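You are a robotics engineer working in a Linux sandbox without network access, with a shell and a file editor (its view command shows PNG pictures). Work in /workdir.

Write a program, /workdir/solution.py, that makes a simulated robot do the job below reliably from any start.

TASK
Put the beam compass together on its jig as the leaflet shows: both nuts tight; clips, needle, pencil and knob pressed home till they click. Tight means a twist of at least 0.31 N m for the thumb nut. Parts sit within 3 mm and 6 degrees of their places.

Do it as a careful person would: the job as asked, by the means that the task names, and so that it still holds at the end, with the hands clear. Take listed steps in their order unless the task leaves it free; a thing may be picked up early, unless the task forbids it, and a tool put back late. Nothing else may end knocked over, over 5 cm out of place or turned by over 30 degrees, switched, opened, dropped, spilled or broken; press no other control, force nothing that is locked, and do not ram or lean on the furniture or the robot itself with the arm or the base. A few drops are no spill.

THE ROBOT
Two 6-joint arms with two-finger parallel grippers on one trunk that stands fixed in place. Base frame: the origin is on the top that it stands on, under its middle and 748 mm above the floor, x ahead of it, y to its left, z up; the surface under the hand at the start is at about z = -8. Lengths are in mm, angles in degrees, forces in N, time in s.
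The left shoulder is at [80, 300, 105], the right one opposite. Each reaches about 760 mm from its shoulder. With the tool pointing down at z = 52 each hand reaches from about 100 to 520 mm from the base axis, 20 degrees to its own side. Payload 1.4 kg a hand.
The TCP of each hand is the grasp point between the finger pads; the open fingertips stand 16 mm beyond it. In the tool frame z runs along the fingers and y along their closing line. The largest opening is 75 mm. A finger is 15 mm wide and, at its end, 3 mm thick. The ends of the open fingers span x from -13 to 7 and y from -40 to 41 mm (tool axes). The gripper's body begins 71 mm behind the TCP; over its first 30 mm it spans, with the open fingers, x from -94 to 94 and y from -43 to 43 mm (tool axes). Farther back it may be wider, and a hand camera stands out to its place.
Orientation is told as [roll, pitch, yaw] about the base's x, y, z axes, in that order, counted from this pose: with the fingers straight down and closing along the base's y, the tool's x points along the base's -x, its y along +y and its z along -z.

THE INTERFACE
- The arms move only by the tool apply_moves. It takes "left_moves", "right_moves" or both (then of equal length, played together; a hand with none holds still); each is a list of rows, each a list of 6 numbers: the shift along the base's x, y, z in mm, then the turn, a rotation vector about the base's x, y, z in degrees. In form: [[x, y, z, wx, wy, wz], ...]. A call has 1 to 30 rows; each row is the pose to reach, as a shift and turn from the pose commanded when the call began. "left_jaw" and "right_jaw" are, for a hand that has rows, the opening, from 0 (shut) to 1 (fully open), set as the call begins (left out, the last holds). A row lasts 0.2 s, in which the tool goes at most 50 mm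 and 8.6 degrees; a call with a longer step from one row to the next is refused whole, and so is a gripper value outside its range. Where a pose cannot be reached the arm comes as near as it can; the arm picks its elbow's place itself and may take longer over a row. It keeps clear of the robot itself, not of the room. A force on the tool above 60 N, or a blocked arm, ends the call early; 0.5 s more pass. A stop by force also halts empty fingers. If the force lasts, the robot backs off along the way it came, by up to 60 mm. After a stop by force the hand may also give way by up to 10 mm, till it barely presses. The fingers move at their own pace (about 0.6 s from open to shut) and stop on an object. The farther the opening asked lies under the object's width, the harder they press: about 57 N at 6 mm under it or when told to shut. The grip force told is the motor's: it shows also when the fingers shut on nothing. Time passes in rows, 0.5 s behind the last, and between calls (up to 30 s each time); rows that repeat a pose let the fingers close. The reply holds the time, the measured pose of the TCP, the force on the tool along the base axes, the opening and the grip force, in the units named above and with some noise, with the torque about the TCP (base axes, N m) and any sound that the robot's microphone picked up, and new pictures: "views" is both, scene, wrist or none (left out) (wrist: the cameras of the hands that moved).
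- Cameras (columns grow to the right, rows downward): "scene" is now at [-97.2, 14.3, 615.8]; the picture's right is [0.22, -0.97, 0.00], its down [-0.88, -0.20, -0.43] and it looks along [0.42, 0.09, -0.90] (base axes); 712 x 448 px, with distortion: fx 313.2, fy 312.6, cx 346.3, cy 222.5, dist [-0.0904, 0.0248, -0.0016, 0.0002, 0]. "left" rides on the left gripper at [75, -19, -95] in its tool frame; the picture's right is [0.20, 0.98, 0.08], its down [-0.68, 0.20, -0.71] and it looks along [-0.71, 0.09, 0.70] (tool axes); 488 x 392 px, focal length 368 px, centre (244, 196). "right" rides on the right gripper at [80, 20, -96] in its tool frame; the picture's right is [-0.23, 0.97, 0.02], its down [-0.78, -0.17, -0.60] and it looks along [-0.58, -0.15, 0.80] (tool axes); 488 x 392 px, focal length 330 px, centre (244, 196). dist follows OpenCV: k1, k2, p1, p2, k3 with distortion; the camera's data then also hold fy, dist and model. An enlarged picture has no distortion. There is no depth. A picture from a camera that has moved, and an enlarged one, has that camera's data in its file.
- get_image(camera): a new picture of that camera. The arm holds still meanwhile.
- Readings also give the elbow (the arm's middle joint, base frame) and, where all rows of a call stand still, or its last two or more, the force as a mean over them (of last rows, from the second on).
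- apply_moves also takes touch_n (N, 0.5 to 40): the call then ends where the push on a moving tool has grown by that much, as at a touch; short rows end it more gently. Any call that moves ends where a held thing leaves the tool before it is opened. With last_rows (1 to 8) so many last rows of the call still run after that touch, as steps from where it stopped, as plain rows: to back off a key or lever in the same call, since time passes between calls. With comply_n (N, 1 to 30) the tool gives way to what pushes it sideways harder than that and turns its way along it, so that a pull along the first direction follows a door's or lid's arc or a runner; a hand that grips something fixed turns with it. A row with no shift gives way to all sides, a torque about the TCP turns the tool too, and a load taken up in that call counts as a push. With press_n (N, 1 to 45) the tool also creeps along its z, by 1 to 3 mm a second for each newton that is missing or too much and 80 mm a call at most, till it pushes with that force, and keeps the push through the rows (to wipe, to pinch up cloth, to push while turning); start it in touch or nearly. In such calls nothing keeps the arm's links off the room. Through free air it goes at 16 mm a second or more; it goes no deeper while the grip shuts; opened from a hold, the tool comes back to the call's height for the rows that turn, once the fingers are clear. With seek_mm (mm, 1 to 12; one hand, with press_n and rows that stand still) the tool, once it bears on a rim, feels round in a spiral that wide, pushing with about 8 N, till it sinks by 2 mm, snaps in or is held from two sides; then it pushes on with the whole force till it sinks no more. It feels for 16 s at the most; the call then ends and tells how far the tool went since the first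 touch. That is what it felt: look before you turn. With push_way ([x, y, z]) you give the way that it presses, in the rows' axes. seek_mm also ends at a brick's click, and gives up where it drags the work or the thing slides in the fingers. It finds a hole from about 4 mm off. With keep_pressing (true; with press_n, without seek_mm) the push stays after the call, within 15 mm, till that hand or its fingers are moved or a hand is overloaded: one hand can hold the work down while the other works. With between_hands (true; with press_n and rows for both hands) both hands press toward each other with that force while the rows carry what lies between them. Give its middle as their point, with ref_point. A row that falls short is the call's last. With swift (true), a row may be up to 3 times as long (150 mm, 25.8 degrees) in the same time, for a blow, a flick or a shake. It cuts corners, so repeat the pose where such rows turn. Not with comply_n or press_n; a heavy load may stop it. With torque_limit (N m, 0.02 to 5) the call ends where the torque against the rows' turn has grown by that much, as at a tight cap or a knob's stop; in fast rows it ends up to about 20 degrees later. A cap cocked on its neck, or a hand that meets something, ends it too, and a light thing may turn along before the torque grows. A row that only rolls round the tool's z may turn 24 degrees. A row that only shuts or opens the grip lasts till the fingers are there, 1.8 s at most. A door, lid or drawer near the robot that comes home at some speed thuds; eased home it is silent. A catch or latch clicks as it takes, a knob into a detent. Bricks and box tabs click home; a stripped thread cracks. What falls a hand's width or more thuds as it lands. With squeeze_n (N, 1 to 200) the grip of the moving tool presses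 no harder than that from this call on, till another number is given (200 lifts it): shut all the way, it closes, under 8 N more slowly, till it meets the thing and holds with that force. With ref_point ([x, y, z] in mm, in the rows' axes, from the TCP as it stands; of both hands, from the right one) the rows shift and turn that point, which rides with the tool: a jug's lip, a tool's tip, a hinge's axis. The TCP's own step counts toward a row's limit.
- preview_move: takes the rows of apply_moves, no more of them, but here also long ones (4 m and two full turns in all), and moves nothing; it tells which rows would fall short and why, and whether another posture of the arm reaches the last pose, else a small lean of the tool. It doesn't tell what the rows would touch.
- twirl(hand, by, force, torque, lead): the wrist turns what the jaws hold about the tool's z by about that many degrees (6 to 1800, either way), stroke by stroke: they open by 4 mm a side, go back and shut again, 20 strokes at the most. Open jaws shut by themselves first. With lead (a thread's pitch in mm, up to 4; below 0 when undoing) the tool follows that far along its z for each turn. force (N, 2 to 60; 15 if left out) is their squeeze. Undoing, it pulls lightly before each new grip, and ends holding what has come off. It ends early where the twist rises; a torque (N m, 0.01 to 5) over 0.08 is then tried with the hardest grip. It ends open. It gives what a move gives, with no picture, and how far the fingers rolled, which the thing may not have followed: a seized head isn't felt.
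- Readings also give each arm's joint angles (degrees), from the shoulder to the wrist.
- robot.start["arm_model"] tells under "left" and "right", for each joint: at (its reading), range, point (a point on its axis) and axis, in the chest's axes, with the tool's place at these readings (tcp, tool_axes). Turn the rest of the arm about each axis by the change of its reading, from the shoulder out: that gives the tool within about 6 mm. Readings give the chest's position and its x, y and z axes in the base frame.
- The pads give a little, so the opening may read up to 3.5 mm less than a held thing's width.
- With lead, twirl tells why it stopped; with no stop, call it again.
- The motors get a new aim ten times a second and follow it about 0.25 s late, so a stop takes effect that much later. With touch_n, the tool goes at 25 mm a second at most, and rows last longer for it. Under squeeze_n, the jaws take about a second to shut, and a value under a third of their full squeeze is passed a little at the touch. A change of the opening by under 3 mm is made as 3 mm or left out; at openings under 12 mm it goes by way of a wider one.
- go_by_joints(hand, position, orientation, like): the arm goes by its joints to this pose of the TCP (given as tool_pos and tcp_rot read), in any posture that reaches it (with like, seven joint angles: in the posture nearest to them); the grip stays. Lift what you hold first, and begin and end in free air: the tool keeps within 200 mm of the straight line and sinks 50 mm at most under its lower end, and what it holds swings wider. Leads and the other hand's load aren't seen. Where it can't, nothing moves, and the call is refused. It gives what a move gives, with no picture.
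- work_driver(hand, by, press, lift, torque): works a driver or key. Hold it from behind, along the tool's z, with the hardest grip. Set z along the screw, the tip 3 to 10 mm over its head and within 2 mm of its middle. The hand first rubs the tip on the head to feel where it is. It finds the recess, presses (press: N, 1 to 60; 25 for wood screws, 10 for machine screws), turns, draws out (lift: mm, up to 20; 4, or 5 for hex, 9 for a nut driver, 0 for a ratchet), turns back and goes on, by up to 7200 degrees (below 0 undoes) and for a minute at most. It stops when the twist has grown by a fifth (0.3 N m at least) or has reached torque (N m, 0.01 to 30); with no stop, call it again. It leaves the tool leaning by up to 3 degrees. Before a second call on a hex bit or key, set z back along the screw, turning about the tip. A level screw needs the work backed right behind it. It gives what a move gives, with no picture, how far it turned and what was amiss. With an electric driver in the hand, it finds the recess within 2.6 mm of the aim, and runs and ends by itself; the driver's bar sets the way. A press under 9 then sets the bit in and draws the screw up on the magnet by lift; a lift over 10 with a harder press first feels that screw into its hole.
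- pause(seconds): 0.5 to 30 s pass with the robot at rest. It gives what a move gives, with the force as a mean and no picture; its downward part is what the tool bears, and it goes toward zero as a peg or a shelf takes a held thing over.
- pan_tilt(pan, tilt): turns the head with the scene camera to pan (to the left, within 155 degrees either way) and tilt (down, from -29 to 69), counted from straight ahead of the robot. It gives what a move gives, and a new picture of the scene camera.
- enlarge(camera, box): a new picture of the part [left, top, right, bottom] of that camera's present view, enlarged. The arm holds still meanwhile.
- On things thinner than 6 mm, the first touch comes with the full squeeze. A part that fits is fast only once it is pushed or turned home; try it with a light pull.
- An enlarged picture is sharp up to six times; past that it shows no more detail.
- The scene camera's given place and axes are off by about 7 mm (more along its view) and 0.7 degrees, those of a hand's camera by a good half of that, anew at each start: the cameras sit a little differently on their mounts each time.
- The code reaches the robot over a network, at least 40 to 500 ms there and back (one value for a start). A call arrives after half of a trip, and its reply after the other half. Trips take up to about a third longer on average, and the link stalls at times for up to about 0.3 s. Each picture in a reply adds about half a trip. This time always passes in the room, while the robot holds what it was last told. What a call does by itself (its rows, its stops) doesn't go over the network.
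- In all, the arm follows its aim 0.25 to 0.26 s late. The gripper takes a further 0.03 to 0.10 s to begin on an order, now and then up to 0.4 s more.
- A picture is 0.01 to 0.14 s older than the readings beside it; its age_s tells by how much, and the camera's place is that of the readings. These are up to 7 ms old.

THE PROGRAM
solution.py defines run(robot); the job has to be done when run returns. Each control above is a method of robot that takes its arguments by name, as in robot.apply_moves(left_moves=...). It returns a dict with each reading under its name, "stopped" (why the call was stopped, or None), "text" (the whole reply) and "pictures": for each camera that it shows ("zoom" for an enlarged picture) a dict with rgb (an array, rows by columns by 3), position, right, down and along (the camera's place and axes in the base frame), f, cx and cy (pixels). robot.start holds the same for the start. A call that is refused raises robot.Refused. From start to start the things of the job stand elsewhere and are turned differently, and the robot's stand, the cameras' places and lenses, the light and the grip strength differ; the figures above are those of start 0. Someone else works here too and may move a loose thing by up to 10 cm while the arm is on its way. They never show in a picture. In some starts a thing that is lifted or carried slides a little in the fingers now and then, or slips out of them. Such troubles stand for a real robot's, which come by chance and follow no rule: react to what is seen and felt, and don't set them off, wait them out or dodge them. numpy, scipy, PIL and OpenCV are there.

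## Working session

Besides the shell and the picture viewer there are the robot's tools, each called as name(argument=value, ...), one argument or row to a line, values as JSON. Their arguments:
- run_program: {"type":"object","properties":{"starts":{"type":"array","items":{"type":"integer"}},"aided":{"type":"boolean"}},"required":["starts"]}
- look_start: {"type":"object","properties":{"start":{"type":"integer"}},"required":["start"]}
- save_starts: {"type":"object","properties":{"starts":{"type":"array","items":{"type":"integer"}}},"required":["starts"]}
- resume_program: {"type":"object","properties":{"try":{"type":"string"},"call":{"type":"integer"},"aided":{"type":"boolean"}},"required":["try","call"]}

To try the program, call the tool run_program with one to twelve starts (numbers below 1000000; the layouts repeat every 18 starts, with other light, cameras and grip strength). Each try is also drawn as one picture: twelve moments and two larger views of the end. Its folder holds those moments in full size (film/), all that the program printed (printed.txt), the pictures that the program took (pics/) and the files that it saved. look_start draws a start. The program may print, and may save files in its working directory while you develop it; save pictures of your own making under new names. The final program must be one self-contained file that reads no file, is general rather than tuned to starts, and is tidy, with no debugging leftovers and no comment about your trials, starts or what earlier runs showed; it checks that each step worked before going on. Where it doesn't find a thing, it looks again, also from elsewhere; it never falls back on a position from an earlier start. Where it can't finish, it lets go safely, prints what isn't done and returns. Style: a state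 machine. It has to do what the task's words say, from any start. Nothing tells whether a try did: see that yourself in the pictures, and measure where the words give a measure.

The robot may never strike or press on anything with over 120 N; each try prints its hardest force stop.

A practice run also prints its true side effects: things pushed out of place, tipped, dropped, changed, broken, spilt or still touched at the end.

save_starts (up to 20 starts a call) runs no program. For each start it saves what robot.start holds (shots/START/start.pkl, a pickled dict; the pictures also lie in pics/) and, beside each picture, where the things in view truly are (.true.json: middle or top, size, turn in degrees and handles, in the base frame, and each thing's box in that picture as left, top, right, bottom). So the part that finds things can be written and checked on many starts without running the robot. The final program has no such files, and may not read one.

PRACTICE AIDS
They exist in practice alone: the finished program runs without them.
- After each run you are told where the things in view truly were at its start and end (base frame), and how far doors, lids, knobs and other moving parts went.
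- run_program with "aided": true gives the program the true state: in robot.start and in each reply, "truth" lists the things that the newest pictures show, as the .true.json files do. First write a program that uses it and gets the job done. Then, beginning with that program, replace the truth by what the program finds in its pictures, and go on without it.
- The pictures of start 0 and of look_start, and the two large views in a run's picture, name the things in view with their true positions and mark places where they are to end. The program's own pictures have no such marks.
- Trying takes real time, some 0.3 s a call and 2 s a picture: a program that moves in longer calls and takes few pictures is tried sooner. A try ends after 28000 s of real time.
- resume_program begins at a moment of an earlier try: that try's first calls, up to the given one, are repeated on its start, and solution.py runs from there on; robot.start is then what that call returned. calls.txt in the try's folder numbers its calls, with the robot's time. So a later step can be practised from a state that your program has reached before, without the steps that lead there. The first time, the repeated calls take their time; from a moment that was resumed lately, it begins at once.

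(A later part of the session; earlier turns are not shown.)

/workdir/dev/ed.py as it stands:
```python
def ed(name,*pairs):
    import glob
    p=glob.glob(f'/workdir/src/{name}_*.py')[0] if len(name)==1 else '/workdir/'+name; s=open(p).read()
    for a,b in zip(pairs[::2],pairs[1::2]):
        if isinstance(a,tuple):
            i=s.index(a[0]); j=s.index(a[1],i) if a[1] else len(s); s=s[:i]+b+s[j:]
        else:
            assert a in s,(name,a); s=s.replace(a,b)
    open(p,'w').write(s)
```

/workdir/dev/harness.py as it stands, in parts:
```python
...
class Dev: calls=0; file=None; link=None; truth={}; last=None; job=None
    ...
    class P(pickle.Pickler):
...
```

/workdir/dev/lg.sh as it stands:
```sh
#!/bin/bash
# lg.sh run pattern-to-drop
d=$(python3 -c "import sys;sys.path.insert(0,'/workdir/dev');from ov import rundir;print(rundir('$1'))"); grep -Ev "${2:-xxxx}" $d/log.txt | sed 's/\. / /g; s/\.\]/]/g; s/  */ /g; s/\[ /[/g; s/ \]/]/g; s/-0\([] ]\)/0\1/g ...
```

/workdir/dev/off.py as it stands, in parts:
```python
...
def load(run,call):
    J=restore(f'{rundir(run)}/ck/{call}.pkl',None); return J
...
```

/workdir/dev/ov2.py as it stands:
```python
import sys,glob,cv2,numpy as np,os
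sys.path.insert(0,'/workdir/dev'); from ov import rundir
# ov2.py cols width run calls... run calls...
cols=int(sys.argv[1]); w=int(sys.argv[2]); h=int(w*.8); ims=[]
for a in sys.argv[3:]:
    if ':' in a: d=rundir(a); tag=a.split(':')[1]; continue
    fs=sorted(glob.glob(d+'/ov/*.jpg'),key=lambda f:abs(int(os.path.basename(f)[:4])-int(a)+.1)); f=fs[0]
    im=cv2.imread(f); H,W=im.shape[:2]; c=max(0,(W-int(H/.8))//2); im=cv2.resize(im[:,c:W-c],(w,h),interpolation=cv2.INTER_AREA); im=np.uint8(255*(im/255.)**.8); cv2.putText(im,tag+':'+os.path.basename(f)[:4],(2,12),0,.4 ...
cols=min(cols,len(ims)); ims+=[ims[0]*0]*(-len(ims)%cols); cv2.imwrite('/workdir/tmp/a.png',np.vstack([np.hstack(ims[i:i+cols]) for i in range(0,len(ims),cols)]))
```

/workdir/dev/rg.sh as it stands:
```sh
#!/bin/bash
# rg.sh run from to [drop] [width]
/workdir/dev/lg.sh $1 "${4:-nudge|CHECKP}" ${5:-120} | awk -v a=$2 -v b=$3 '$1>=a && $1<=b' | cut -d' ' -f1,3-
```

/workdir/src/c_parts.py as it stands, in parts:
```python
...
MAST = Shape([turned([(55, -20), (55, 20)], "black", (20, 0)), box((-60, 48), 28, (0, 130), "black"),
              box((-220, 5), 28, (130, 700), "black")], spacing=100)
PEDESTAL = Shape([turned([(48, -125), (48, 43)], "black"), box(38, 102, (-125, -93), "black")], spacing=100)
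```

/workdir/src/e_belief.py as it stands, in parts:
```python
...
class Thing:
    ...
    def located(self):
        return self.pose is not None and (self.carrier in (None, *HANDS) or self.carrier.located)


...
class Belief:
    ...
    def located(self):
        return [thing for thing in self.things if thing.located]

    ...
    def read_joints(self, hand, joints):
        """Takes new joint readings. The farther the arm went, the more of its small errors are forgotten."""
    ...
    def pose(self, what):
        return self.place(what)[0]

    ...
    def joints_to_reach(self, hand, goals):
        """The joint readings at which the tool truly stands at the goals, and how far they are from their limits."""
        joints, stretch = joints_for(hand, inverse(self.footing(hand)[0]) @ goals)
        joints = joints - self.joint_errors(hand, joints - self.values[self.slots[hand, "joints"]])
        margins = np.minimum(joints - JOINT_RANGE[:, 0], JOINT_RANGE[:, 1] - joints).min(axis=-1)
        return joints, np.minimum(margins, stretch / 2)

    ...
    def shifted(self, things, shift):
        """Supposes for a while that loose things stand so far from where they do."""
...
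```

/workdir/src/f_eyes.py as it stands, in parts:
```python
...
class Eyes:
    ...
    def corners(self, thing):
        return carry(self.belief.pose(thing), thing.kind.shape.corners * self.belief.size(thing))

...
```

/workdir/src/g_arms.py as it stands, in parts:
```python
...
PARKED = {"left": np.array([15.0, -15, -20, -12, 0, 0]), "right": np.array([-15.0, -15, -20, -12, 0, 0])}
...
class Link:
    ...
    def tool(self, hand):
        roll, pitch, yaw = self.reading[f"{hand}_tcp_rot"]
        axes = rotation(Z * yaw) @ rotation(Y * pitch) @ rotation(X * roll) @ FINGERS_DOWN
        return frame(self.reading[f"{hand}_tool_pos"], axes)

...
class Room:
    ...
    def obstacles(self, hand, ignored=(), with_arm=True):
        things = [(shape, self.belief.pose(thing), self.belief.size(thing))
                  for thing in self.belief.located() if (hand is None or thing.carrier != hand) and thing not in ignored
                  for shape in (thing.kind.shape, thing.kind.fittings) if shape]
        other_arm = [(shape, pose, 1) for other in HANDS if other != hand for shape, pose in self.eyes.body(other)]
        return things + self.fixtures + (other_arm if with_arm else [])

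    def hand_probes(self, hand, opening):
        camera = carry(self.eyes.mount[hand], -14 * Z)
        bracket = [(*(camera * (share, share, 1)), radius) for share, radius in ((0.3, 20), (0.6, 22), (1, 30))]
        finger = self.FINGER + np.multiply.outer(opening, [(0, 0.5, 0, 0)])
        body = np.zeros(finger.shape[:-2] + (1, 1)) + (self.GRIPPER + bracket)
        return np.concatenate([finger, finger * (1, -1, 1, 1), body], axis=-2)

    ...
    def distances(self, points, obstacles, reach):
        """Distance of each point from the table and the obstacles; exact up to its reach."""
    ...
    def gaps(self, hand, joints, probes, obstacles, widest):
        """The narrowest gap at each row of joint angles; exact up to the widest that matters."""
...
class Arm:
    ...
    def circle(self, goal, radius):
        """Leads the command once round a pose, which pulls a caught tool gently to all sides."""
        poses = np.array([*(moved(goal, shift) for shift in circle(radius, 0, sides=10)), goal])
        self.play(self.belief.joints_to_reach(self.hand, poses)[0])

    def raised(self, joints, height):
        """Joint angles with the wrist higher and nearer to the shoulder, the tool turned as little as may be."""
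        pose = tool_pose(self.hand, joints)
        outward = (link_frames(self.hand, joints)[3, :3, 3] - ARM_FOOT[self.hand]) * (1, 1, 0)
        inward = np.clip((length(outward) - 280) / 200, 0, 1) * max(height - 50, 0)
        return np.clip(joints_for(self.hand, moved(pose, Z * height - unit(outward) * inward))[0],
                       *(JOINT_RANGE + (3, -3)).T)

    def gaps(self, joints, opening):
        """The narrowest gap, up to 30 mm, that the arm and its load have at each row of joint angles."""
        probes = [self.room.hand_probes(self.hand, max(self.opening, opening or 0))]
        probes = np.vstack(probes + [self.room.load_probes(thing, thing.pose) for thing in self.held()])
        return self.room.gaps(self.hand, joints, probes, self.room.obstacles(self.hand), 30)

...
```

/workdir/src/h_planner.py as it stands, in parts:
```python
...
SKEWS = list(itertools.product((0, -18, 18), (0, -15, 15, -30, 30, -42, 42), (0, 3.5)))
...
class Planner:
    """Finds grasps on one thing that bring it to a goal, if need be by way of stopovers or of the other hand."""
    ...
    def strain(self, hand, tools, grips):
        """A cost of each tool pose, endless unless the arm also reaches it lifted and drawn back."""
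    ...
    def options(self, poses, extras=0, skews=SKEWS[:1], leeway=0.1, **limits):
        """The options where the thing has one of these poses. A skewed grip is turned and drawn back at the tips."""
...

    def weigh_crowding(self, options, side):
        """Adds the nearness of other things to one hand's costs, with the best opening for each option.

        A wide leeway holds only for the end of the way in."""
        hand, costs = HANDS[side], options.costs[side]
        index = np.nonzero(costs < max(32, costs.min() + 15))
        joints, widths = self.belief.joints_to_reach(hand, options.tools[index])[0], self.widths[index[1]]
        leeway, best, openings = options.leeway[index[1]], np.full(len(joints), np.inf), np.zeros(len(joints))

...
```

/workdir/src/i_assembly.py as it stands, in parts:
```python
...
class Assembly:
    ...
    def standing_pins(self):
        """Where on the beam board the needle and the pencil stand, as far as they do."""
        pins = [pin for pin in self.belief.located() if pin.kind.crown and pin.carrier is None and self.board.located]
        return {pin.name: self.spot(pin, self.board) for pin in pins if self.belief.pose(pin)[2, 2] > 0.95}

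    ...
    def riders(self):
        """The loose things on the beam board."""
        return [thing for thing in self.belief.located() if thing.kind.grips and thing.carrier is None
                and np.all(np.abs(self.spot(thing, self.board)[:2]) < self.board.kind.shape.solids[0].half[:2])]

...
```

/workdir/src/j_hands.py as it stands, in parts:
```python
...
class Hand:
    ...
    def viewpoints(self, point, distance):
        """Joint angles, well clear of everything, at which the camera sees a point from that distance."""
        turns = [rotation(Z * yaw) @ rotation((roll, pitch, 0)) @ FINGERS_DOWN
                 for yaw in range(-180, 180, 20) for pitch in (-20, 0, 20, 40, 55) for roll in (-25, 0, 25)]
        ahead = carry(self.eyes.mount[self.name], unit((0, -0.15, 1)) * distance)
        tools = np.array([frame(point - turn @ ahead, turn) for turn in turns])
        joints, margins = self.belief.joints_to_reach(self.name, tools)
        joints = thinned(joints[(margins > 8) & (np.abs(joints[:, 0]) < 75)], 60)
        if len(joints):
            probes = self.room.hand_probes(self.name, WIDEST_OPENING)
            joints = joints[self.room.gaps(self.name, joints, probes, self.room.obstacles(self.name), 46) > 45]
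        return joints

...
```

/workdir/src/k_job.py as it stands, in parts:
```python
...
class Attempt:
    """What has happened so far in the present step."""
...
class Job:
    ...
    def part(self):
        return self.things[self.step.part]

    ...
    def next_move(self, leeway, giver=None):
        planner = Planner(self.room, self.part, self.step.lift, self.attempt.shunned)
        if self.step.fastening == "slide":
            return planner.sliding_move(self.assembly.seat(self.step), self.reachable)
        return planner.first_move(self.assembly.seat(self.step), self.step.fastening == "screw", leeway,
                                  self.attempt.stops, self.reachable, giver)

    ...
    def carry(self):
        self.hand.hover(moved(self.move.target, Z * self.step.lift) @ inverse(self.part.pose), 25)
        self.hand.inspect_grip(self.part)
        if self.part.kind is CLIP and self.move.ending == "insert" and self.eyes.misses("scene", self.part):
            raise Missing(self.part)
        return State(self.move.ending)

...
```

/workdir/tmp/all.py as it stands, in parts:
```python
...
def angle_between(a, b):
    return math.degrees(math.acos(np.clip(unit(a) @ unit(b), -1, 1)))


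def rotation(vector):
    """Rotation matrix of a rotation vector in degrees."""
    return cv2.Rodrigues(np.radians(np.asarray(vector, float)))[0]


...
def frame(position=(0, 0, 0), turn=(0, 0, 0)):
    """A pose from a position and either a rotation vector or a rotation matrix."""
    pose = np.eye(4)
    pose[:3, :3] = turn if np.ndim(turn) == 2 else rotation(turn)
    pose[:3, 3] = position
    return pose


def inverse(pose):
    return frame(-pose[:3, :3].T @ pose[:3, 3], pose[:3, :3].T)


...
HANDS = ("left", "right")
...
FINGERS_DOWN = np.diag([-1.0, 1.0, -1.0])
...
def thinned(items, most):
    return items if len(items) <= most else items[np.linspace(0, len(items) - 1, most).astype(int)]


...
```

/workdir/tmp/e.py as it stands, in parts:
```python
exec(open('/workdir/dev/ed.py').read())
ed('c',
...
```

View /workdir/tmp/a.png

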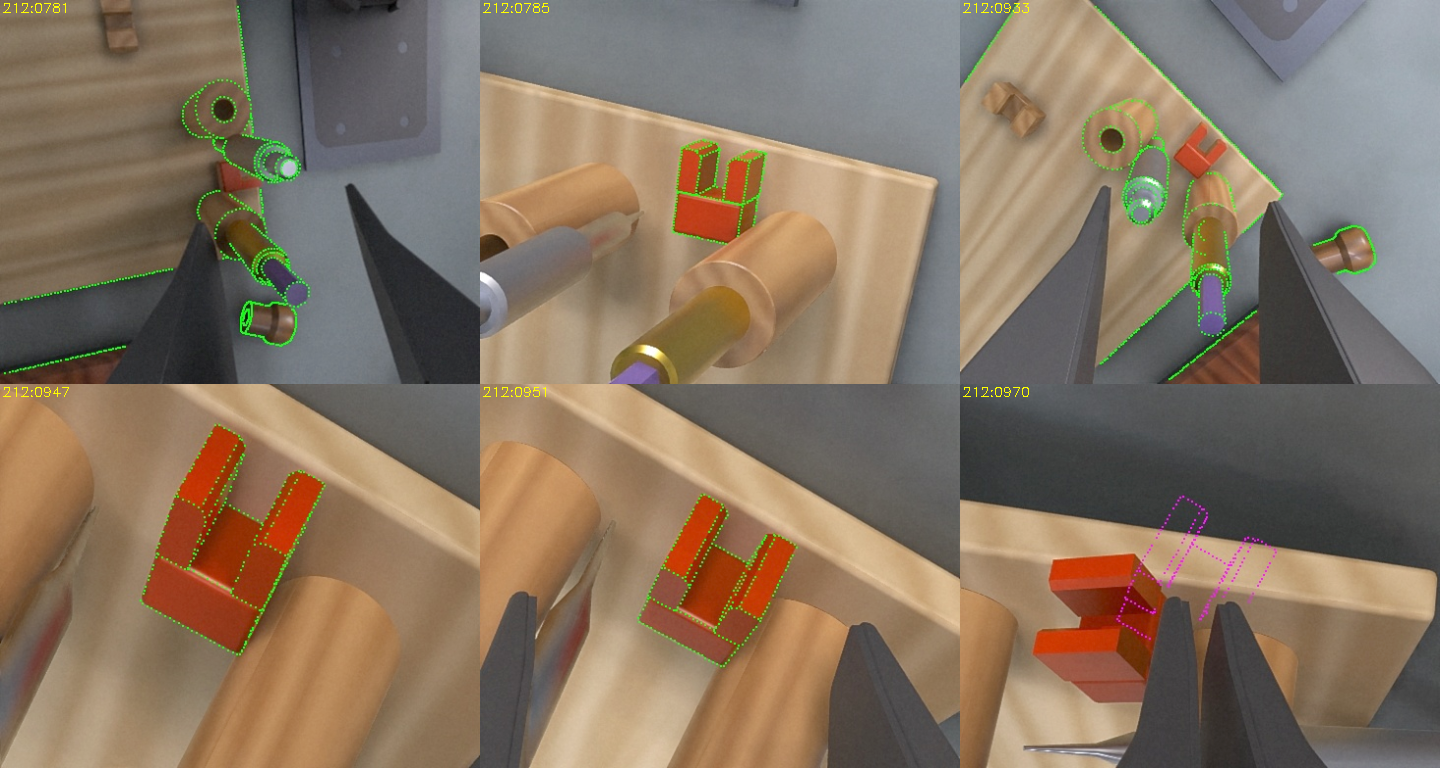

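```bash
cd /workdir && sed -n 966,984p runs/052_start212/calls.txt; cat exp/t3.py; python3 exp/t3.py 052_start212 'beam|clip' 940 986 | cut -c1-120 | head -30
```

```text
966 1793.7 s apply_moves
967 1794.0 s enlarge
968 1795.6 s apply_moves
969 1797.8 s apply_moves
970 1798.2 s enlarge
971 1798.7 s enlarge
972 1800.0 s go_by_joints
973 1802.2 s apply_moves
974 1803.2 s go_by_joints
975 1806.7 s apply_moves
976 1807.0 s enlarge
977 1813.8 s apply_moves
978 1814.2 s enlarge
979 1817.0 s apply_moves
980 1818.4 s apply_moves
981 1820.4 s apply_moves
982 1820.7 s enlarge
983 1827.0 s apply_moves
984 1832.6 s apply_moves
exec(open('/workdir/dev/off.py').read())
r,rx,a,b=sys.argv[1:5]; c=max(int(f[:-4]) for f in os.listdir(rundir(r)+'/ck')); J=load(r,c)
print('scale',J.belief.scale,'jig yaw',np.degrees(np.arctan2(*J.belief.pose(J.jig)[1::-1,0])).round(1))
for t in sorted(Dev.truth.values(),key=lambda t:t['call']):
    if re.search(rx,t['name']) and int(a)<=t['call']<=int(b): print(t['call'],t['name'][:14],t.get('centre'),t.get('size'),t.get('turn_deg',t.get('turn')))
scale 0.9285412057855048 jig yaw -90.9
951 end clip [147.0, -196.0, 12.0] [13.0, 15.0, 19.0] None
959 beam board [268.0, -219.0, 27.0] [140.0, 265.0, 60.0] None
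959 end clip [147.0, -195.0, 12.0] [13.0, 15.0, 19.0] None
967 end clip [147.0, -194.0, 12.0] [13.0, 15.0, 19.0] None
967 beam board [268.0, -218.0, 27.0] [140.0, 265.0, 60.0] None
968 end clip [154.0, -209.0, 25.0] [13.0, 15.0, 19.0] None
968 beam board [283.0, -204.0, 46.0] [140.0, 265.0, 60.0] None
969 beam board [282.0, -187.0, 46.0] [140.0, 265.0, 60.0] None
971 end clip [154.0, -199.0, 29.0] [13.0, 15.0, 19.0] None
971 beam board [282.0, -188.0, 46.0] [140.0, 265.0, 60.0] None
972 end clip [153.0, -199.0, 29.0] [13.0, 15.0, 19.0] None
972 beam board [282.0, -188.0, 45.0] [140.0, 265.0, 60.0] None
974 compass beam [247.0, 25.0, 77.0] [242.0, 6.0, 15.0] None
974 end clip [150.0, -194.0, 38.0] [13.0, 15.0, 19.0] None
974 beam board [279.0, -181.0, 51.0] [140.0, 265.0, 60.0] None
975 end clip [247.0, -79.0, 80.0] [13.0, 15.0, 19.0] None
976 end clip [246.0, -79.0, 80.0] [13.0, 15.0, 19.0] None
976 compass beam [248.0, 25.0, 77.0] [242.0, 6.0, 15.0] None
976 end clip [174.0, -154.0, 142.0] [13.0, 15.0, 19.0] None
976 beam board [260.0, -58.0, 143.0] [140.0, 265.0, 60.0] None
977 beam board [300.0, -88.0, 98.0] [140.0, 265.0, 60.0] None
978 end clip [265.0, -71.0, 50.0] [13.0, 15.0, 19.0] None
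978 beam board [300.0, -88.0, 97.0] [140.0, 265.0, 60.0] None
979 compass beam [304.0, 25.0, 37.0] [242.0, 6.0, 15.0] None
979 end clip [265.0, -71.0, 48.0] [13.0, 15.0, 19.0] None
979 beam board [300.0, -89.0, 96.0] [140.0, 265.0, 60.0] None
980 compass beam [336.0, 5.0, 35.0] [242.0, 6.0, 15.0] None
980 end clip [282.0, -84.0, 44.0] [13.0, 15.0, 19.0] None
980 beam board [350.0, -126.0, 37.0] [140.0, 265.0, 60.0] None
```

```bash
cd /workdir && cat exp/why.py; cat > exp/nf.py <<'E'
exec(open('/workdir/dev/off.py').read())
r,c=sys.argv[1].split('@'); lee=float(sys.argv[2])
J=load(r,int(c)); J.reachable=lambda *a:True; B=J.belief
for h in HANDS: B.read_joints(h,PARKED[h])
_cr=cheapest_route
def cheapest_route(t,g,toll):
    tot,ro=_cr(t,g,toll); Dev.route=[(HANDS[s][0],int(p),round(float((t,g)[role][s,p,k]),1)) for role,s,p,k in ro]; return tot,ro
m=J.next_move(lee); print(J.part.name,B.pose(J.part)[:3].round(1).tolist()); print(m.hand,m.ending,m.cost,m.opening,Dev.route)
H=J.hands[m.hand]; tool=B.pose(J.part)@m.tool; print('tool z',tool[:3,2].round(2),'x',tool[:3,0].round(2))
joints=B.joints_to_reach(m.hand,tool@frame(-Z*m.standoff))[0]
names={id(t.kind.shape):t.name for t in B.located()}; names.update({id(t.kind.fittings):t.name+' fit' for t in B.located() if t.kind.fittings}); names[id(MAST)]='mast'; names[id(PEDESTAL)]='ped'
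for tag,q,op in [('grip',B.joints_to_reach(m.hand,tool)[0],m.opening),('standoff',joints,m.opening)]+[(h,H.arm.raised(joints,h),50) for h in (45,70,95,125)]:
    g=[(round(float(J.room.gaps(m.hand,q,J.room.hand_probes(m.hand,op),[o],30)[0]),1),names.get(id(o[0]),'arm')) for o in J.room.obstacles(m.hand,[J.part])]
    print(tag,q.round(),sorted(g)[:3])
E
python3 exp/nf.py 052:209@722 15 & python3 exp/nf.py 052:212@790 2 > tmp/o1.txt; wait; cat tmp/o1.txt; python3 dev/ov2.py 3 480 052:203 741 745 808 968 999 1008
```

```text
exec(open('/workdir/dev/off.py').read())
def why(J):
    B=J.belief; t=J.part; s=J.step; P=Planner(J.room,t,s.lift,J.attempt.shunned)
    if t.carrier in HANDS: P.add_present_grip()
    O=P.options(P.pose@P.twins); G=P.options(J.assembly.seat(s)@P.twins); print(t.name,t.carrier,carry(inverse(J.room.table()),J.eyes.corners(t))[:,2].min().round(1),B.pose(t)[:3,3].round(),'up',B.pose(t)[2,:3].round(2))
    for side,h in enumerate(HANDS):
      for nm,Q in(('at',O),('goal',G)):
        o=[]
        for i in np.argsort(Q.costs[side].ravel())[:5*len(P.twins):len(P.twins)]:
            v,g=np.unravel_index(i,Q.costs[side].shape)
            if Q.costs[side,v,g]<np.inf:
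                q=B.joints_to_reach(h,Q.tools[v,g])[0]; pr=J.room.hand_probes(h,P.widths[g]+8); gs=[J.room.gaps(h,q,pr,[ob],5)[0] for ob in P.obstacles]; k=np.argmin(gs); nmz=[x.name for x in J.things.values() if x.kind.shape is P.obstacles[k][0]]
                o.append(f"{Q.costs[side,v,g]:.0f}/{angle_between(Q.tools[v,g][:3,2],-Z):.0f}d/{gs[k]:.0f}{(nmz or ['fix'])[0][:8]}")
        print('  ',h,nm,*o)
for a in sys.argv[1:]:
    r,c=a.split('@'); c=int(c) if c else max(int(f[:-4]) for f in os.listdir(rundir(r)+'/ck')); print(a,end=' '); why(load(r,c))
clip 2 [[0.8, -0.6, -0.0, 234.5], [-0.6, -0.8, -0.0, 31.5], [0.0, 0.0, -1.0, 41.5]]
right set_down 45.28903856871539 40.71 [('r', 0, 13.2), ('r', 126, 4.2), ('l', 126, 4.1), ('l', 0, 11.8)]
tool z [ 0.76 -0.21 -0.61] x [ 0.6  -0.13  0.79]
grip [ 89.  38.   6. -29. -50.  72.] [(1.9, 'jig'), (6.5, 'arm'), (6.5, 'arm')]
standoff [ 91.  38.   2. -23. -50.  69.] [(-2.6, 'mast'), (17.1, 'jig'), (20.0, 'arm')]
45 [ 91.  34.  -2. -14. -50.  69.] [(-2.9, 'mast'), (57.4, 'jig'), (58.0, 'ped')]
70 [ 91.  30.  -1. -11. -50.  69.] [(-4.8, 'mast'), (57.5, 'pencil head'), (71.8, 'ped')]
95 [ 91.  25.   0.  -7. -50.  69.] [(-3.4, 'mast'), (63.4, 'pencil head'), (115.2, 'arm')]
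125 [ 91.  20.   1.  -5. -50.  69.] [(-3.5, 'mast'), (144.2, 'arm'), (144.2, 'arm')]
clip 2 [[0.0, -0.1, 1.0, 133.2], [-0.0, 1.0, 0.1, -195.6], [-1.0, -0.0, 0.0, 10.0]]
left set_down 52.68162880530422 31.630000000000003 [('l', 0, 21.7), ('l', 56, 8.0), ('r', 56, 4.8), ('r', 121, 5.1), ('l', 121, 0.4), ('l', 0, 0.7)]
tool z [ 0.63 -0.27 -0.73] x [-0.77 -0.3  -0.56]
grip [-91.  34.  -3. -53.  39.  93.] [(0.5, 'beam board'), (1.3, 'mast'), (2.5, 'pencil')]
standoff [-92.  33.  -3. -50.  39.  95.] [(-4.7, 'mast'), (8.8, 'arm'), (10.8, 'pencil')]
45 [-92.  31. -11. -41.  39.  95.] [(-4.7, 'mast'), (8.6, 'arm'), (11.9, 'needle')]
70 [-92.  27. -11. -37.  39.  95.] [(-5.9, 'mast'), (15.3, 'needle'), (20.7, 'arm')]
95 [-92.  24. -11. -33.  39.  95.] [(-5.8, 'mast'), (25.8, 'pencil'), (32.7, 'needle')]
125 [-92.  20. -12. -28.  39.  95.] [(-5.3, 'mast'), (89.3, 'ped'), (140.2, 'arm')]
```

View /workdir/tmp/a.png

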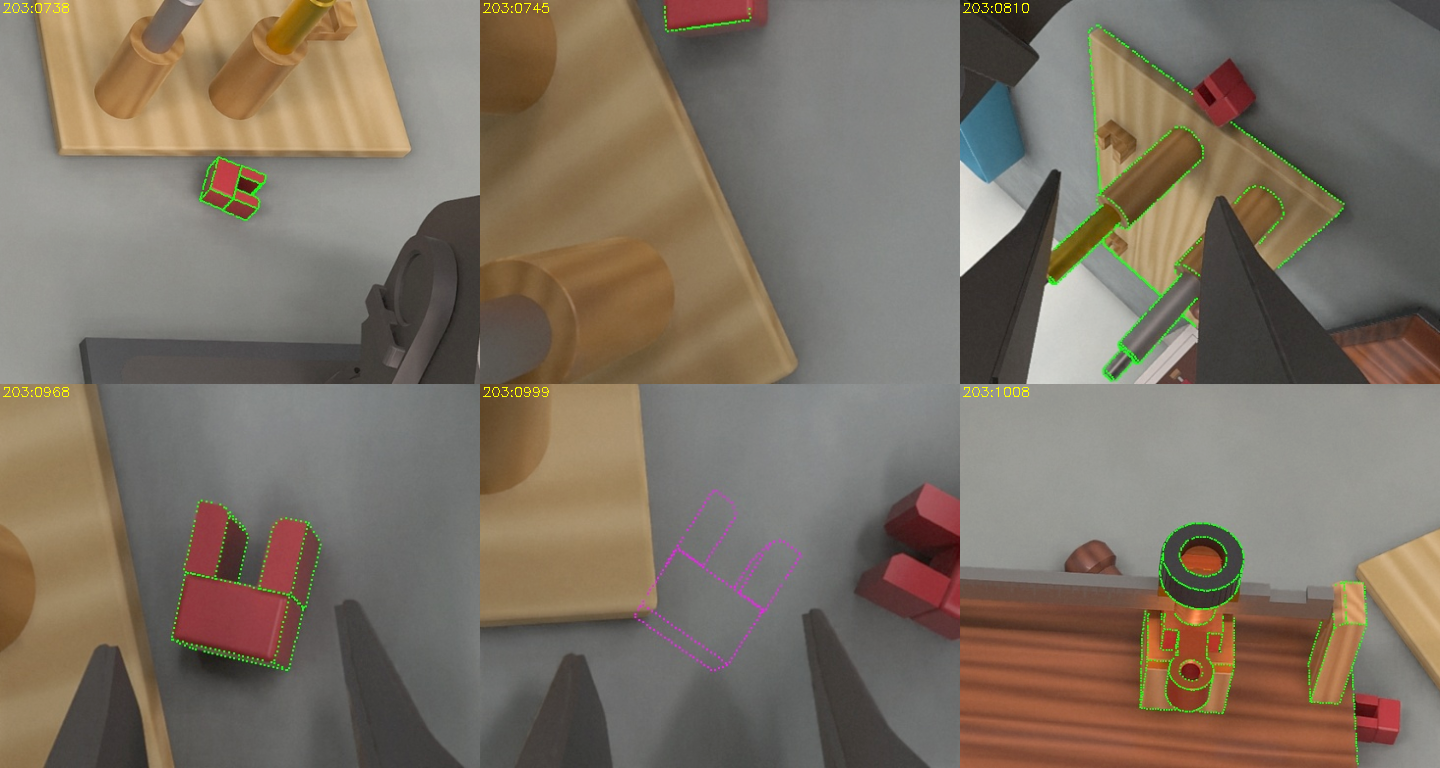

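```bash
cd /workdir && python3 - <<'E'
exec(open('/workdir/dev/ed.py').read())
ed('h',('    def weigh_crowding(self, options, side):','        if len(joints):\n            best += 5'),
'''    def gaps(self, hand, tools, jaws, hopeful, fingers=True):
        """The narrowest gap, up to 5 mm, at each of the tool poses that are hopeful."""
        gaps, hopeful = np.full(len(tools), -100.0), np.flatnonzero(hopeful)
        for some in (hopeful[k:k + 200] for k in range(0, len(hopeful), 200)):
            probes = self.room.hand_probes(hand, jaws[some])
            probes = probes if fingers else probes[:, probes[0, :, 2] < -12]
            gaps[some] = self.room.gaps(hand, self.belief.joints_to_reach(hand, tools[some])[0], probes, self.obstacles, 5)
        return gaps

    def weigh_crowding(self, options, side):
        """Adds the nearness of other things to one hand's costs, with the best opening for each option.

        The leeway holds only for the fingers' ends, and only at the end of the way in."""
        hand, costs = HANDS[side], options.costs[side]
        index = np.nonzero(costs < max(32, costs.min() + 15))
        tools, widths, leeway = options.tools[index], self.widths[index[1]], options.leeway[index[1]]
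        joints, best, openings = self.belief.joints_to_reach(hand, tools)[0], np.full(len(tools), np.inf), np.zeros(len(tools))
        gaps = shut = self.gaps(hand, tools, widths, best)
        for spare in options.spares[::-1]:
            jaws = widths + options.splays[index[0]] + spare
            gaps = np.minimum(self.gaps(hand, tools, jaws, 0.5 - gaps < leeway), shut)
            cost = np.minimum((np.maximum(5 - gaps, 0) / 2.5) ** 2, 4) + (options.spares[0] - spare) / 10
            cost += np.where(0.5 - gaps < leeway, 8 * np.maximum(0.5 - gaps, 0) / leeway, np.inf)
            best, openings = np.minimum(cost, best), np.where(cost < best, jaws, openings)
        for back, height in ((0, 0), (1, 0), (1, 22), (1, 45)):
            poses = tools.copy()
            poses[:, :3, 3] += Z * height - tools[:, :3, 2] * back * self.standoffs[index[1], None]
            best[self.gaps(hand, poses, openings, best < np.inf, back) < 0.4 - 2 * self.present[index[1]]] = np.inf
''')
E
cat > exp/pk.py <<'E'
exec(open('/workdir/dev/off.py').read())
_cr=cheapest_route
def cheapest_route(t,g,toll):
    tot,ro=_cr(t,g,toll); Dev.route=[HANDS[s][0]+str(round(float((t,g)[role][s,p,k]),1)) for role,s,p,k in ro]; return tot,ro
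def pokes(P,dist=35):
    B=P.belief; t=P.thing; pts=carry(P.pose,thinned(t.kind.shape.points,100)*B.scale); low=pts[:,2].min(); mid=np.r_[pts.mean(axis=0)[:2],low+5]
    ring=pts.copy(); ring[:,2]=np.maximum(ring[:,2],low+5)
    turns=np.array([rotation(Z*yaw)@rotation((roll,pitch,0))@FINGERS_DOWN for yaw in range(0,360,15) for pitch in range(-50,51,10) for roll in (0,-15,15,-30,30)])
    out=[]
    for d in circle(1,0,sides=16):
        g=min(P.room.distances(ring+d*k,P.obstacles,5).min() for k in range(5,dist+1,5))
        if g<-2.5: out.append((np.inf,d,'blocked')); continue
        start=mid+d*(((pts-mid)@d).min()-9); best=(np.inf,d,'none')
        for hand in HANDS:
            for off in (0,-36,36):
                tools=np.array([frame(start-R@(0,off,16),R) for R in turns]); jaws=np.full(len(tools),70.*(off!=0)); z=np.zeros(len(tools),int)
                ends=tools.copy(); ends[:,:3,3]+=d*(dist+6)
                cost=np.maximum(P.strain(hand,tools,z),P.strain(hand,ends,z)); gap=np.full(len(tools),5.)
                for sh in [d*k for k in (0,dist+6,10,20,30)]+[Z*20,Z*45,Z*70]:
                    q=tools.copy(); q[:,:3,3]+=sh; gap=np.minimum(gap,P.gaps(hand,q,jaws,(cost<30)&(gap>0)))
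                cost=np.where(gap>0,cost+(5-gap)**2/2,np.inf); k=cost.argmin()
                if cost[k]<best[0]: best=(cost[k],d,f'{hand} off {off} gap {gap[k]:.1f} lean {angle_between(turns[k][:,2],-Z):.0f}')
        out.append(best)
    return out
for a in sys.argv[1:]:
    r,c=a.split('@'); J=load(r,int(c)); J.todo=[s for s in J.todo if s.fastening!='slide']; J.reachable=lambda *a:True; B=J.belief; J.attempt=Attempt()
    for h in HANDS: B.read_joints(h,PARKED[h])
    t=time.time(); m=J.next_move(2); print(a,J.part.name,B.pose(J.part)[:3,3].round(),m and (round(m.cost,1),Dev.route),round(time.time()-t))
    t=time.time(); O=pokes(Planner(J.room,J.part)); print('  pokes',round(time.time()-t))
    for k,(c,d,txt) in enumerate(O):
        if c<np.inf:
            m=None
            if k%2==0 or sum(o[0]<np.inf for o in O)<5:
                with B.shifted([J.part],d*35): m=J.next_move(2)
                m=m and (round(m.cost),Dev.route[0]) or 'NONE'
            print('   ',round(math.degrees(math.atan2(d[1],d[0]))),round(c,1),txt,m or '',flush=True)
E
ls runs/052_start212/ck runs/052_start203/ck | tr '\n' ' '; python3 exp/pk.py 052:212@790 049:191@741 049:194@773 > tmp/o1.txt 2>&1 & python3 exp/pk.py 052:203@754 047:172@740 047:176@687 > tmp/o2.txt 2>&1; wait; cat tmp/o1.txt tmp/o2.txt
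```

```text
runs/052_start203/ck: 100.pkl 1000.pkl 1006.pkl 1008.pkl 1027.pkl 1039.pkl 1055.pkl 1059.pkl 1077.pkl 1090.pkl 1132.pkl 1137.pkl 114.pkl 116.pkl 1248.pkl 1253.pkl 1255.pkl 1294.pkl 1299.pkl 1301.pkl 137.pkl 1433.pkl 1438.pkl 1440.pkl 147.pkl 1537.pkl 1542.pkl 1545.pkl 159.pkl 161.pkl 1659.pkl 1664.pkl 1667.pkl 1777.pkl 1782.pkl 1785.pkl 180.pkl 1905.pkl 191.pkl 1911.pkl 1914.pkl 203.pkl 206.pkl 223.pkl 233.pkl 247.pkl 250.pkl 273.pkl 284.pkl 296.pkl 298.pkl 344.pkl 355.pkl 367.pkl 369.pkl 384.pkl 394.pkl 4.pkl 406.pkl 409.pkl 42.pkl 426.pkl 436.pkl 454.pkl 456.pkl 463.pkl 567.pkl 577.pkl 589.pkl 591.pkl 600.pkl 64.pkl 736.pkl 754.pkl 764.pkl 787.pkl 806.pkl 812.pkl 818.pkl 820.pkl 842.pkl 843.pkl 848.pkl 850.pkl 870.pkl 876.pkl 881.pkl 883.pkl 89.pkl 899.pkl 904.pkl 909.pkl 911.pkl 931.pkl 932.pkl 937.pkl 939.pkl 958.pkl 970.pkl 976.pkl 978.pkl 991.pkl  runs/052_start212/ck: 1009.pkl 1026.pkl 112.pkl 120.pkl 131.pkl 143.pkl 146.pkl 165.pkl 175.pkl 187.pkl 190.pkl 211.pkl 222.pkl 238.pkl 240.pkl 255.pkl 266.pkl 278.pkl 280.pkl 293.pkl 303.pkl 315.pkl 317.pkl 336.pkl 346.pkl 358.pkl 360.pkl 367.pkl 377.pkl 389.pkl 391.pkl 4.pkl 400.pkl 500.pkl 510.pkl 522.pkl 525.pkl 536.pkl 639.pkl 64.pkl 650.pkl 669.pkl 672.pkl 679.pkl 691.pkl 705.pkl 709.pkl 720.pkl 733.pkl 761.pkl 765.pkl 790.pkl 791.pkl 793.pkl 795.pkl 811.pkl 812.pkl 814.pkl 816.pkl 834.pkl 835.pkl 837.pkl 839.pkl 86.pkl 861.pkl 862.pkl 864.pkl 866.pkl 884.pkl 885.pkl 890.pkl 892.pkl 907.pkl 915.pkl 921.pkl 923.pkl 942.pkl 971.pkl 975.pkl 982.pkl 986.pkl 052:212@790 clip 2 [ 133. -196.   10.] (np.float64(55.6), ['r24.8', 'r7.5', 'l2.7', 'l6.9', 'l1.0', 'l0.7']) 16
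  pokes 17
049:191@741 clip 2 [ 169. -125.   17.] (np.float64(52.5), ['l11.2', 'l9.1', 'l3.4', 'l0.9', 'l4.0', 'l11.8']) 38
  pokes 42
    158 5.6 right off 0 gap 2.3 lean 34 
    180 3.5 right off 36 gap 3.1 lean 30 (50, 'l11.4')
    -158 4.5 right off 36 gap 2.8 lean 30 
    -135 10.6 left off -36 gap 1.0 lean 25 (52, 'l10.7')
    -23 9.8 left off 0 gap 1.2 lean 34 
049:194@773 clip 2 [ 129. -181.   10.] (np.float64(39.9), ['r11.8', 'r3.8', 'r2.9', 'r7.8', 'l0.5', 'l1.2']) 9
  pokes 3
    112 24.5 left off -36 gap 0.6 lean 50 (26, 'r0.5')
    135 21.6 left off -36 gap 0.2 lean 50 (25, 'r0.2')
    158 12.7 right off 36 gap 3.7 lean 34 (26, 'r0.7')
    -113 8.8 right off 0 gap 1.5 lean 36 (50, 'l25.2')
052:203@754 clip 1 [ 170. -250.    4.] (np.float64(47.8), ['r14.2', 'r2.7', 'l4.1', 'l8.0', 'r5.1', 'r1.6']) 28
  pokes 20
    -90 17.5 right off 0 gap 2.3 lean 40 (54, 'r16.0')
047:172@740 clip 1 [ 275. -255.    6.] (np.float64(49.3), ['r21.9', 'r0.8', 'r3.3', 'r6.5', 'l2.7', 'l2.1']) 26
  pokes 18
047:176@687 clip 1 [ 133. -197.    9.] (np.float64(55.0), ['r24.7', 'r6.5', 'l2.8', 'l6.9', 'l1.0', 'l1.0']) 17
  pokes 10
    0 19.4 right off 36 gap 0.8 lean 20 (17, 'r4.0')
    180 15.0 right off 36 gap 2.1 lean 20 (37, 'r13.4')
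```

```bash
cd /workdir && cat > exp/pk2.py <<'E'
exec(open('/workdir/exp/pk.py').read().split('for a in sys.argv')[0])
def takes(J):
    P=Planner(J.room,J.part,17); O=P.options(P.pose@P.twins,0,SKEWS,leeway=2); out=[]
    for side,h in enumerate(HANDS):
        s=O.costs[side].copy(); P.weigh_crowding(O,side); c=O.costs[side]
        if c.min()<np.inf:
            i=np.unravel_index(c.argmin(),c.shape); T=O.tools[i][None]
            out.append((c.min(),f"{h[0]}{c.min():.0f}(strain {s[i]:.0f} gap {P.gaps(h,T,O.openings[side][i][None],[1])[0]:.1f}/{P.gaps(h,T,P.widths[i[1]][None],[1])[0]:.1f} lean {angle_between(T[0,:3,2],-Z):.0f} skew {SKEWS[i[0]//2]})"))
    return min(out)[1] if out else None
def bestpokes(J):
    return [(round(math.degrees(math.atan2(d[1],d[0]))),round(c)) for c,d,t in pokes(Planner(J.room,J.part)) if c<np.inf]
for a in sys.argv[1:]:
    r,c=a.split('@'); J=load(r,int(c)); J.todo=[s for s in J.todo if s.fastening!='slide']; J.reachable=lambda *a:True; B=J.belief; J.attempt=Attempt(); A=J.assembly
    for h in HANDS: B.read_joints(h,PARKED[h])
    pins=[J.things['needle'],J.things['pencil']]
    print(a,carry(inverse(B.pose(A.board)),J.eyes.corners(J.part).mean(axis=0)).round(),{k:v.round().tolist() for k,v in A.standing_pins().items()},'room',round(carry(inverse(B.pose(J.things['leaflet'])),J.eyes.corners(A.board))[:,2].min()/0.87))
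    print('  as is',takes(J))
    for p in pins:
        with B.shifted([p],Z*1000): print('  no',p.name,takes(J))
    with B.shifted(pins,Z*1000): print('  no pins',takes(J),bestpokes(J),flush=True)
    for d in (30,60):
        with B.shifted([A.board,*A.riders()],B.pose(A.board)[:3,1]*d): print('  slide',d,takes(J),bestpokes(J) if d==30 else '',flush=True)
E
python3 exp/pk2.py 052:212@790 049:194@773 046:149@914 > tmp/o1.txt 2>&1 & python3 exp/pk2.py 052:203@754 047:172@740 047:176@687 > tmp/o2.txt 2>&1; wait; cat tmp/o1.txt tmp/o2.txt
```

```text
052:212@790 [ -26. -123.   14.] {'pencil': [-47.0, -117.0, 10.0], 'needle': [-10.0, -120.0, 12.0]} room 69
  as is r25(strain 21 gap 1.3/2.8 lean 39 skew (-18, 15, 3.5))
  no needle r25(strain 21 gap 1.3/2.8 lean 39 skew (-18, 15, 3.5))
  no pencil l24(strain 13 gap 0.6/-1.2 lean 37 skew (18, -15, 3.5))
  no pins l24(strain 13 gap -0.3/-1.2 lean 37 skew (18, -15, 3.5)) [(0, 9), (158, 9), (180, 9), (-23, 8)]
  slide 30 l18(strain 14 gap 0.5/2.3 lean 43 skew (18, -15, 3.5)) [(0, 24)]
  slide 60 r13(strain 12 gap 2.2/4.2 lean 23 skew (-18, 0, 3.5)) 
049:194@773 [ -38. -129.   16.] {'pencil': [-48.0, -118.0, 13.0]} room 61
  as is r12(strain 10 gap 2.0/2.0 lean 15 skew (0, -30, 3.5))
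Traceback (most recent call last):
  File "/workdir/exp/pk2.py", line 19, in <module>
    with B.shifted([p],Z*1000): print('  no',p.name,takes(J))
         ~~~~~~~~~^^^^^^^^^^^^
  File "/workdir/src/e_belief.py", line 191, in shifted
    thing.pose, self.placed = moved(thing.pose, shift), {}
                              ~~~~~^^^^^^^^^^^^^^^^^^^
  File "/workdir/src/a_geometry.py", line 72, in moved
    return frame(pose[:3, 3] + shift, rotation(turn) @ pose[:3, :3])
                 ~~~~^^^^^^^
TypeError: 'NoneType' object is not subscriptable
052:203@754 [  -8. -149.   12.] {'pencil': [5.0, -116.0, 8.0], 'needle': [-47.0, -116.0, 10.0]} room 23
  as is r14(strain 14 gap 3.6/4.2 lean 46 skew (18, -30, 3.5))
  no needle r14(strain 14 gap 3.6/4.2 lean 46 skew (18, -30, 3.5))
  no pencil r14(strain 14 gap 3.6/4.2 lean 46 skew (18, -30, 3.5))
  no pins r14(strain 14 gap 3.6/4.2 lean 46 skew (18, -30, 3.5)) [(68, 15), (90, 3), (112, 4), (-113, 15), (-90, 2), (-67, 6)]
  slide 30 r6(strain 6 gap 13.8/13.9 lean 33 skew (0, -30, 0)) [(0, 10), (23, 21), (68, 9), (90, 6), (112, 4), (135, 5), (158, 4), (180, 9), (-158, 18), (-113, 11), (-90, 5), (-67, 3), (-45, 5), (-23, 6)]
  slide 60 r4(strain 4 gap 11.9/13.1 lean 17 skew (-18, -15, 0)) 
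047:172@740 [ 34. -98.  12.] {'pencil': [3.0, -117.0, 9.0], 'needle': [-47.0, -116.0, 9.0]} room 40
  as is r22(strain 9 gap -0.8/-1.5 lean 21 skew (-18, -30, 3.5))
  no needle r22(strain 9 gap -0.8/-1.5 lean 21 skew (-18, -30, 3.5))
  no pencil r14(strain 11 gap 1.8/0.8 lean 8 skew (0, 42, 3.5))
  no pins r13(strain 6 gap 3.0/0.9 lean 7 skew (0, -30, 3.5)) [(68, 10), (-158, 10), (-135, 6), (-113, 11)]
  slide 30 r22(strain 9 gap -0.8/-1.5 lean 21 skew (-18, -30, 3.5)) []
  slide 60 r22(strain 9 gap -0.8/-1.5 lean 21 skew (-18, -30, 3.5)) 
047:176@687 [ -25. -123.   13.] {'pencil': [-47.0, -116.0, 8.0], 'needle': [4.0, -116.0, 8.0]} room 73
  as is r25(strain 22 gap 2.0/2.0 lean 39 skew (-18, 15, 3.5))
  no needle r25(strain 22 gap 2.0/2.0 lean 39 skew (-18, 15, 3.5))
  no pencil l22(strain 13 gap -0.4/-0.7 lean 37 skew (18, -15, 3.5))
  no pins l22(strain 13 gap -0.4/-0.7 lean 37 skew (18, -15, 3.5)) [(0, 3), (158, 5), (180, 4), (-23, 6)]
  slide 30 l18(strain 14 gap 1.0/1.8 lean 43 skew (18, -15, 3.5)) [(0, 18), (180, 8)]
  slide 60 r13(strain 10 gap 2.2/3.4 lean 20 skew (-18, 0, 3.5)) 
```

```bash
cd /workdir && dev/rg.sh 052:203 770 790 'nudge' 150; sed -n 774,787p runs/052_start203/calls.txt | tr '\n' ';'; python3 exp/t3.py 052_start203 'beam board|holder pencil|leaflet' 760 800 | cut -c1-70
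```

```text
770 see right pencil True [0.81 e0.82 b0.82 c0.98 sh0.64 su1] d 0.7mm 0.2deg
770 miss [2.95 -1.61 0.88 0.27 0.33 -0.08] F [2 -0.5 2.3]
772 see right pencil True [0.80 e0.81 b0.82 c0.98 sh0.64 su1] d 0.5mm 0.3deg
772 miss [1.71 -0.09 -0.53 -0.01 0.1 0.31] F [0.7 0.2 0.2]
772 aim 2 0.9
774 see right pencil True [0.85 e0.87 b0.88 c0.94 sh0.62 su2] d 0.8mm 0.1deg
774 miss [0.49 -0.16 -1.22 -0.21 -0.05 0.08] F [-1.1 1.3 -0.2]
776 see right pencil True [0.84 e0.87 b0.87 c0.94 sh0.62 su1] d 0.4mm 0.2deg
776 miss [0.6 0.06 -1.16 -0.13 0.02 0.23] F [1.5 2.3 -0.3]
778 see right pencil True [0.86 e0.89 b0.89 c0.92 sh0.62 su0] d 0.3mm 0.1deg
778 miss [0.55 -0.2 0.43 0.47 0.22 0.24] F [0.9 0 0.4]
778 aim 3 0.5
784 push r [0 0 0] F [0 -1 0] [0 0 0] d [-0.1 -0.1 0 0 0 0.1] False
787 see scene beam board True [0.93 e0.94 b0.94 c0.99 sh0.60 su3] d 2.2mm 0.6deg
787 CHECKPOINT choose_step clip 1 cpu 72
788 see scene jig True [0.88 e0.90 b0.91 c0.95 sh0.64 su0] d 0.0mm 0.0deg
789 see scene clip 1 False [0.25 e0.46 b0.46 c0.87 sh0.73 su9] [0.36 e0.60 b0.60 c0.89 sh0.72 su24] d 0.0mm 0.0deg
774 1272.0 s enlarge;775 1273.9 s apply_moves;776 1274.1 s enlarge;777 1276.1 s apply_moves;778 1276.3 s enlarge;779 1277.8 s apply_moves;780 1279.6 s apply_moves;781 1281.4 s apply_moves;782 1283.3 s apply_moves;783 1285.5 s apply_moves;784 1286.8 s apply_moves;785 1288.2 s apply_moves;786 1292.0 s apply_moves;787 1292.2 s enlarge;scale 0.9579213469685717 jig yaw -92.6
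779 holder pencil [203.0, -267.0, 60.0] [12.0, 12.0, 114.0] None
780 holder pencil [203.0, -267.0, 64.0] [12.0, 12.0, 114.0] None
781 beam board [317.0, -262.0, 22.0] [144.0, 274.0, 62.0] None
781 holder pencil [205.0, -267.0, 63.0] [12.0, 12.0, 114.0] None
782 holder pencil [206.0, -268.0, 63.0] [12.0, 12.0, 114.0] None
784 holder pencil [206.0, -268.0, 62.0] [12.0, 12.0, 114.0] None
```

```bash
cd /workdir && grep -n "def gaps" src/*.py && grep -E 'needle ' runs/052_start212/log.txt | grep -v 'needle head' | awk '$1<135' | cut -c1-170 | head -20; grep SURVEY runs/052_start212/log.txt | head -1 | tr -s ' '; python3 - <<'E'
exec(open('/workdir/dev/off.py').read())
for c in (86,112,120):
    J=load('052:212',c); print(c,{k:v.round(1).tolist() for k,v in J.assembly.standing_pins().items()},[(s.part,s.fastening) for s in J.todo[:3]])
E
```

```text
src/g_arms.py:139:    def gaps(self, hand, joints, probes, obstacles, widest):
src/g_arms.py:283:    def gaps(self, joints, opening):
src/h_planner.py:142:    def gaps(self, hand, tools, jaws, hopeful, fingers=True):
29 32s   exam scene needle 0.11 [ 168. -155.   10.] up [-0.   1.   0.1]
30 32s   exam scene needle 0.74 [ 139. -223.   58.] up [ 0.  -0.1  1. ]
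30 32s    see scene needle True [0.74 e0.82 b0.85 c0.77 sh0.74 su0] d 0.1mm 0.2deg
119 219s    see right needle True [0.75 e0.76 b0.76 c0.99 sh0.29 su2] d 5.6mm 0.3deg
64 75s SURVEY 0.94 jig[226. 13. 36.] leaflet[538. -6. 118.] beam board[ 250. -216. 21.] needle head[337. 154. 14.] pencil head[349. 346. 21.] pencil[ 142. -189. 64.] needle[ 139. -221. 59.] pad 1[264. 234. 10.] pad 2[246. 313. 10.] nut 1[149. 275. 3.] nut 2[228. 205. 4.] clip 1[ 308. -174. 7.] clip 2 MISSING knob[ 121. -118. -5.] beam[ 254. -272. 12.] head board[259. 282. -7.]
86 {'pencil': [-35.9, -115.4, 17.1], 'needle': [1.5, -117.7, 17.0]} [('pencil', 'stow'), ('needle head', 'place'), ('pencil head', 'place')]
112 {'pencil': [-37.5, -116.2, 17.1], 'needle': [-0.1, -118.5, 17.0]} [('pencil', 'stow'), ('needle head', 'place'), ('pencil head', 'place')]
120 {'pencil': [-46.2, -117.0, 11.8], 'needle': [-8.2, -119.3, 12.0]} [('needle head', 'place'), ('pencil head', 'place'), ('beam', 'place')]
```

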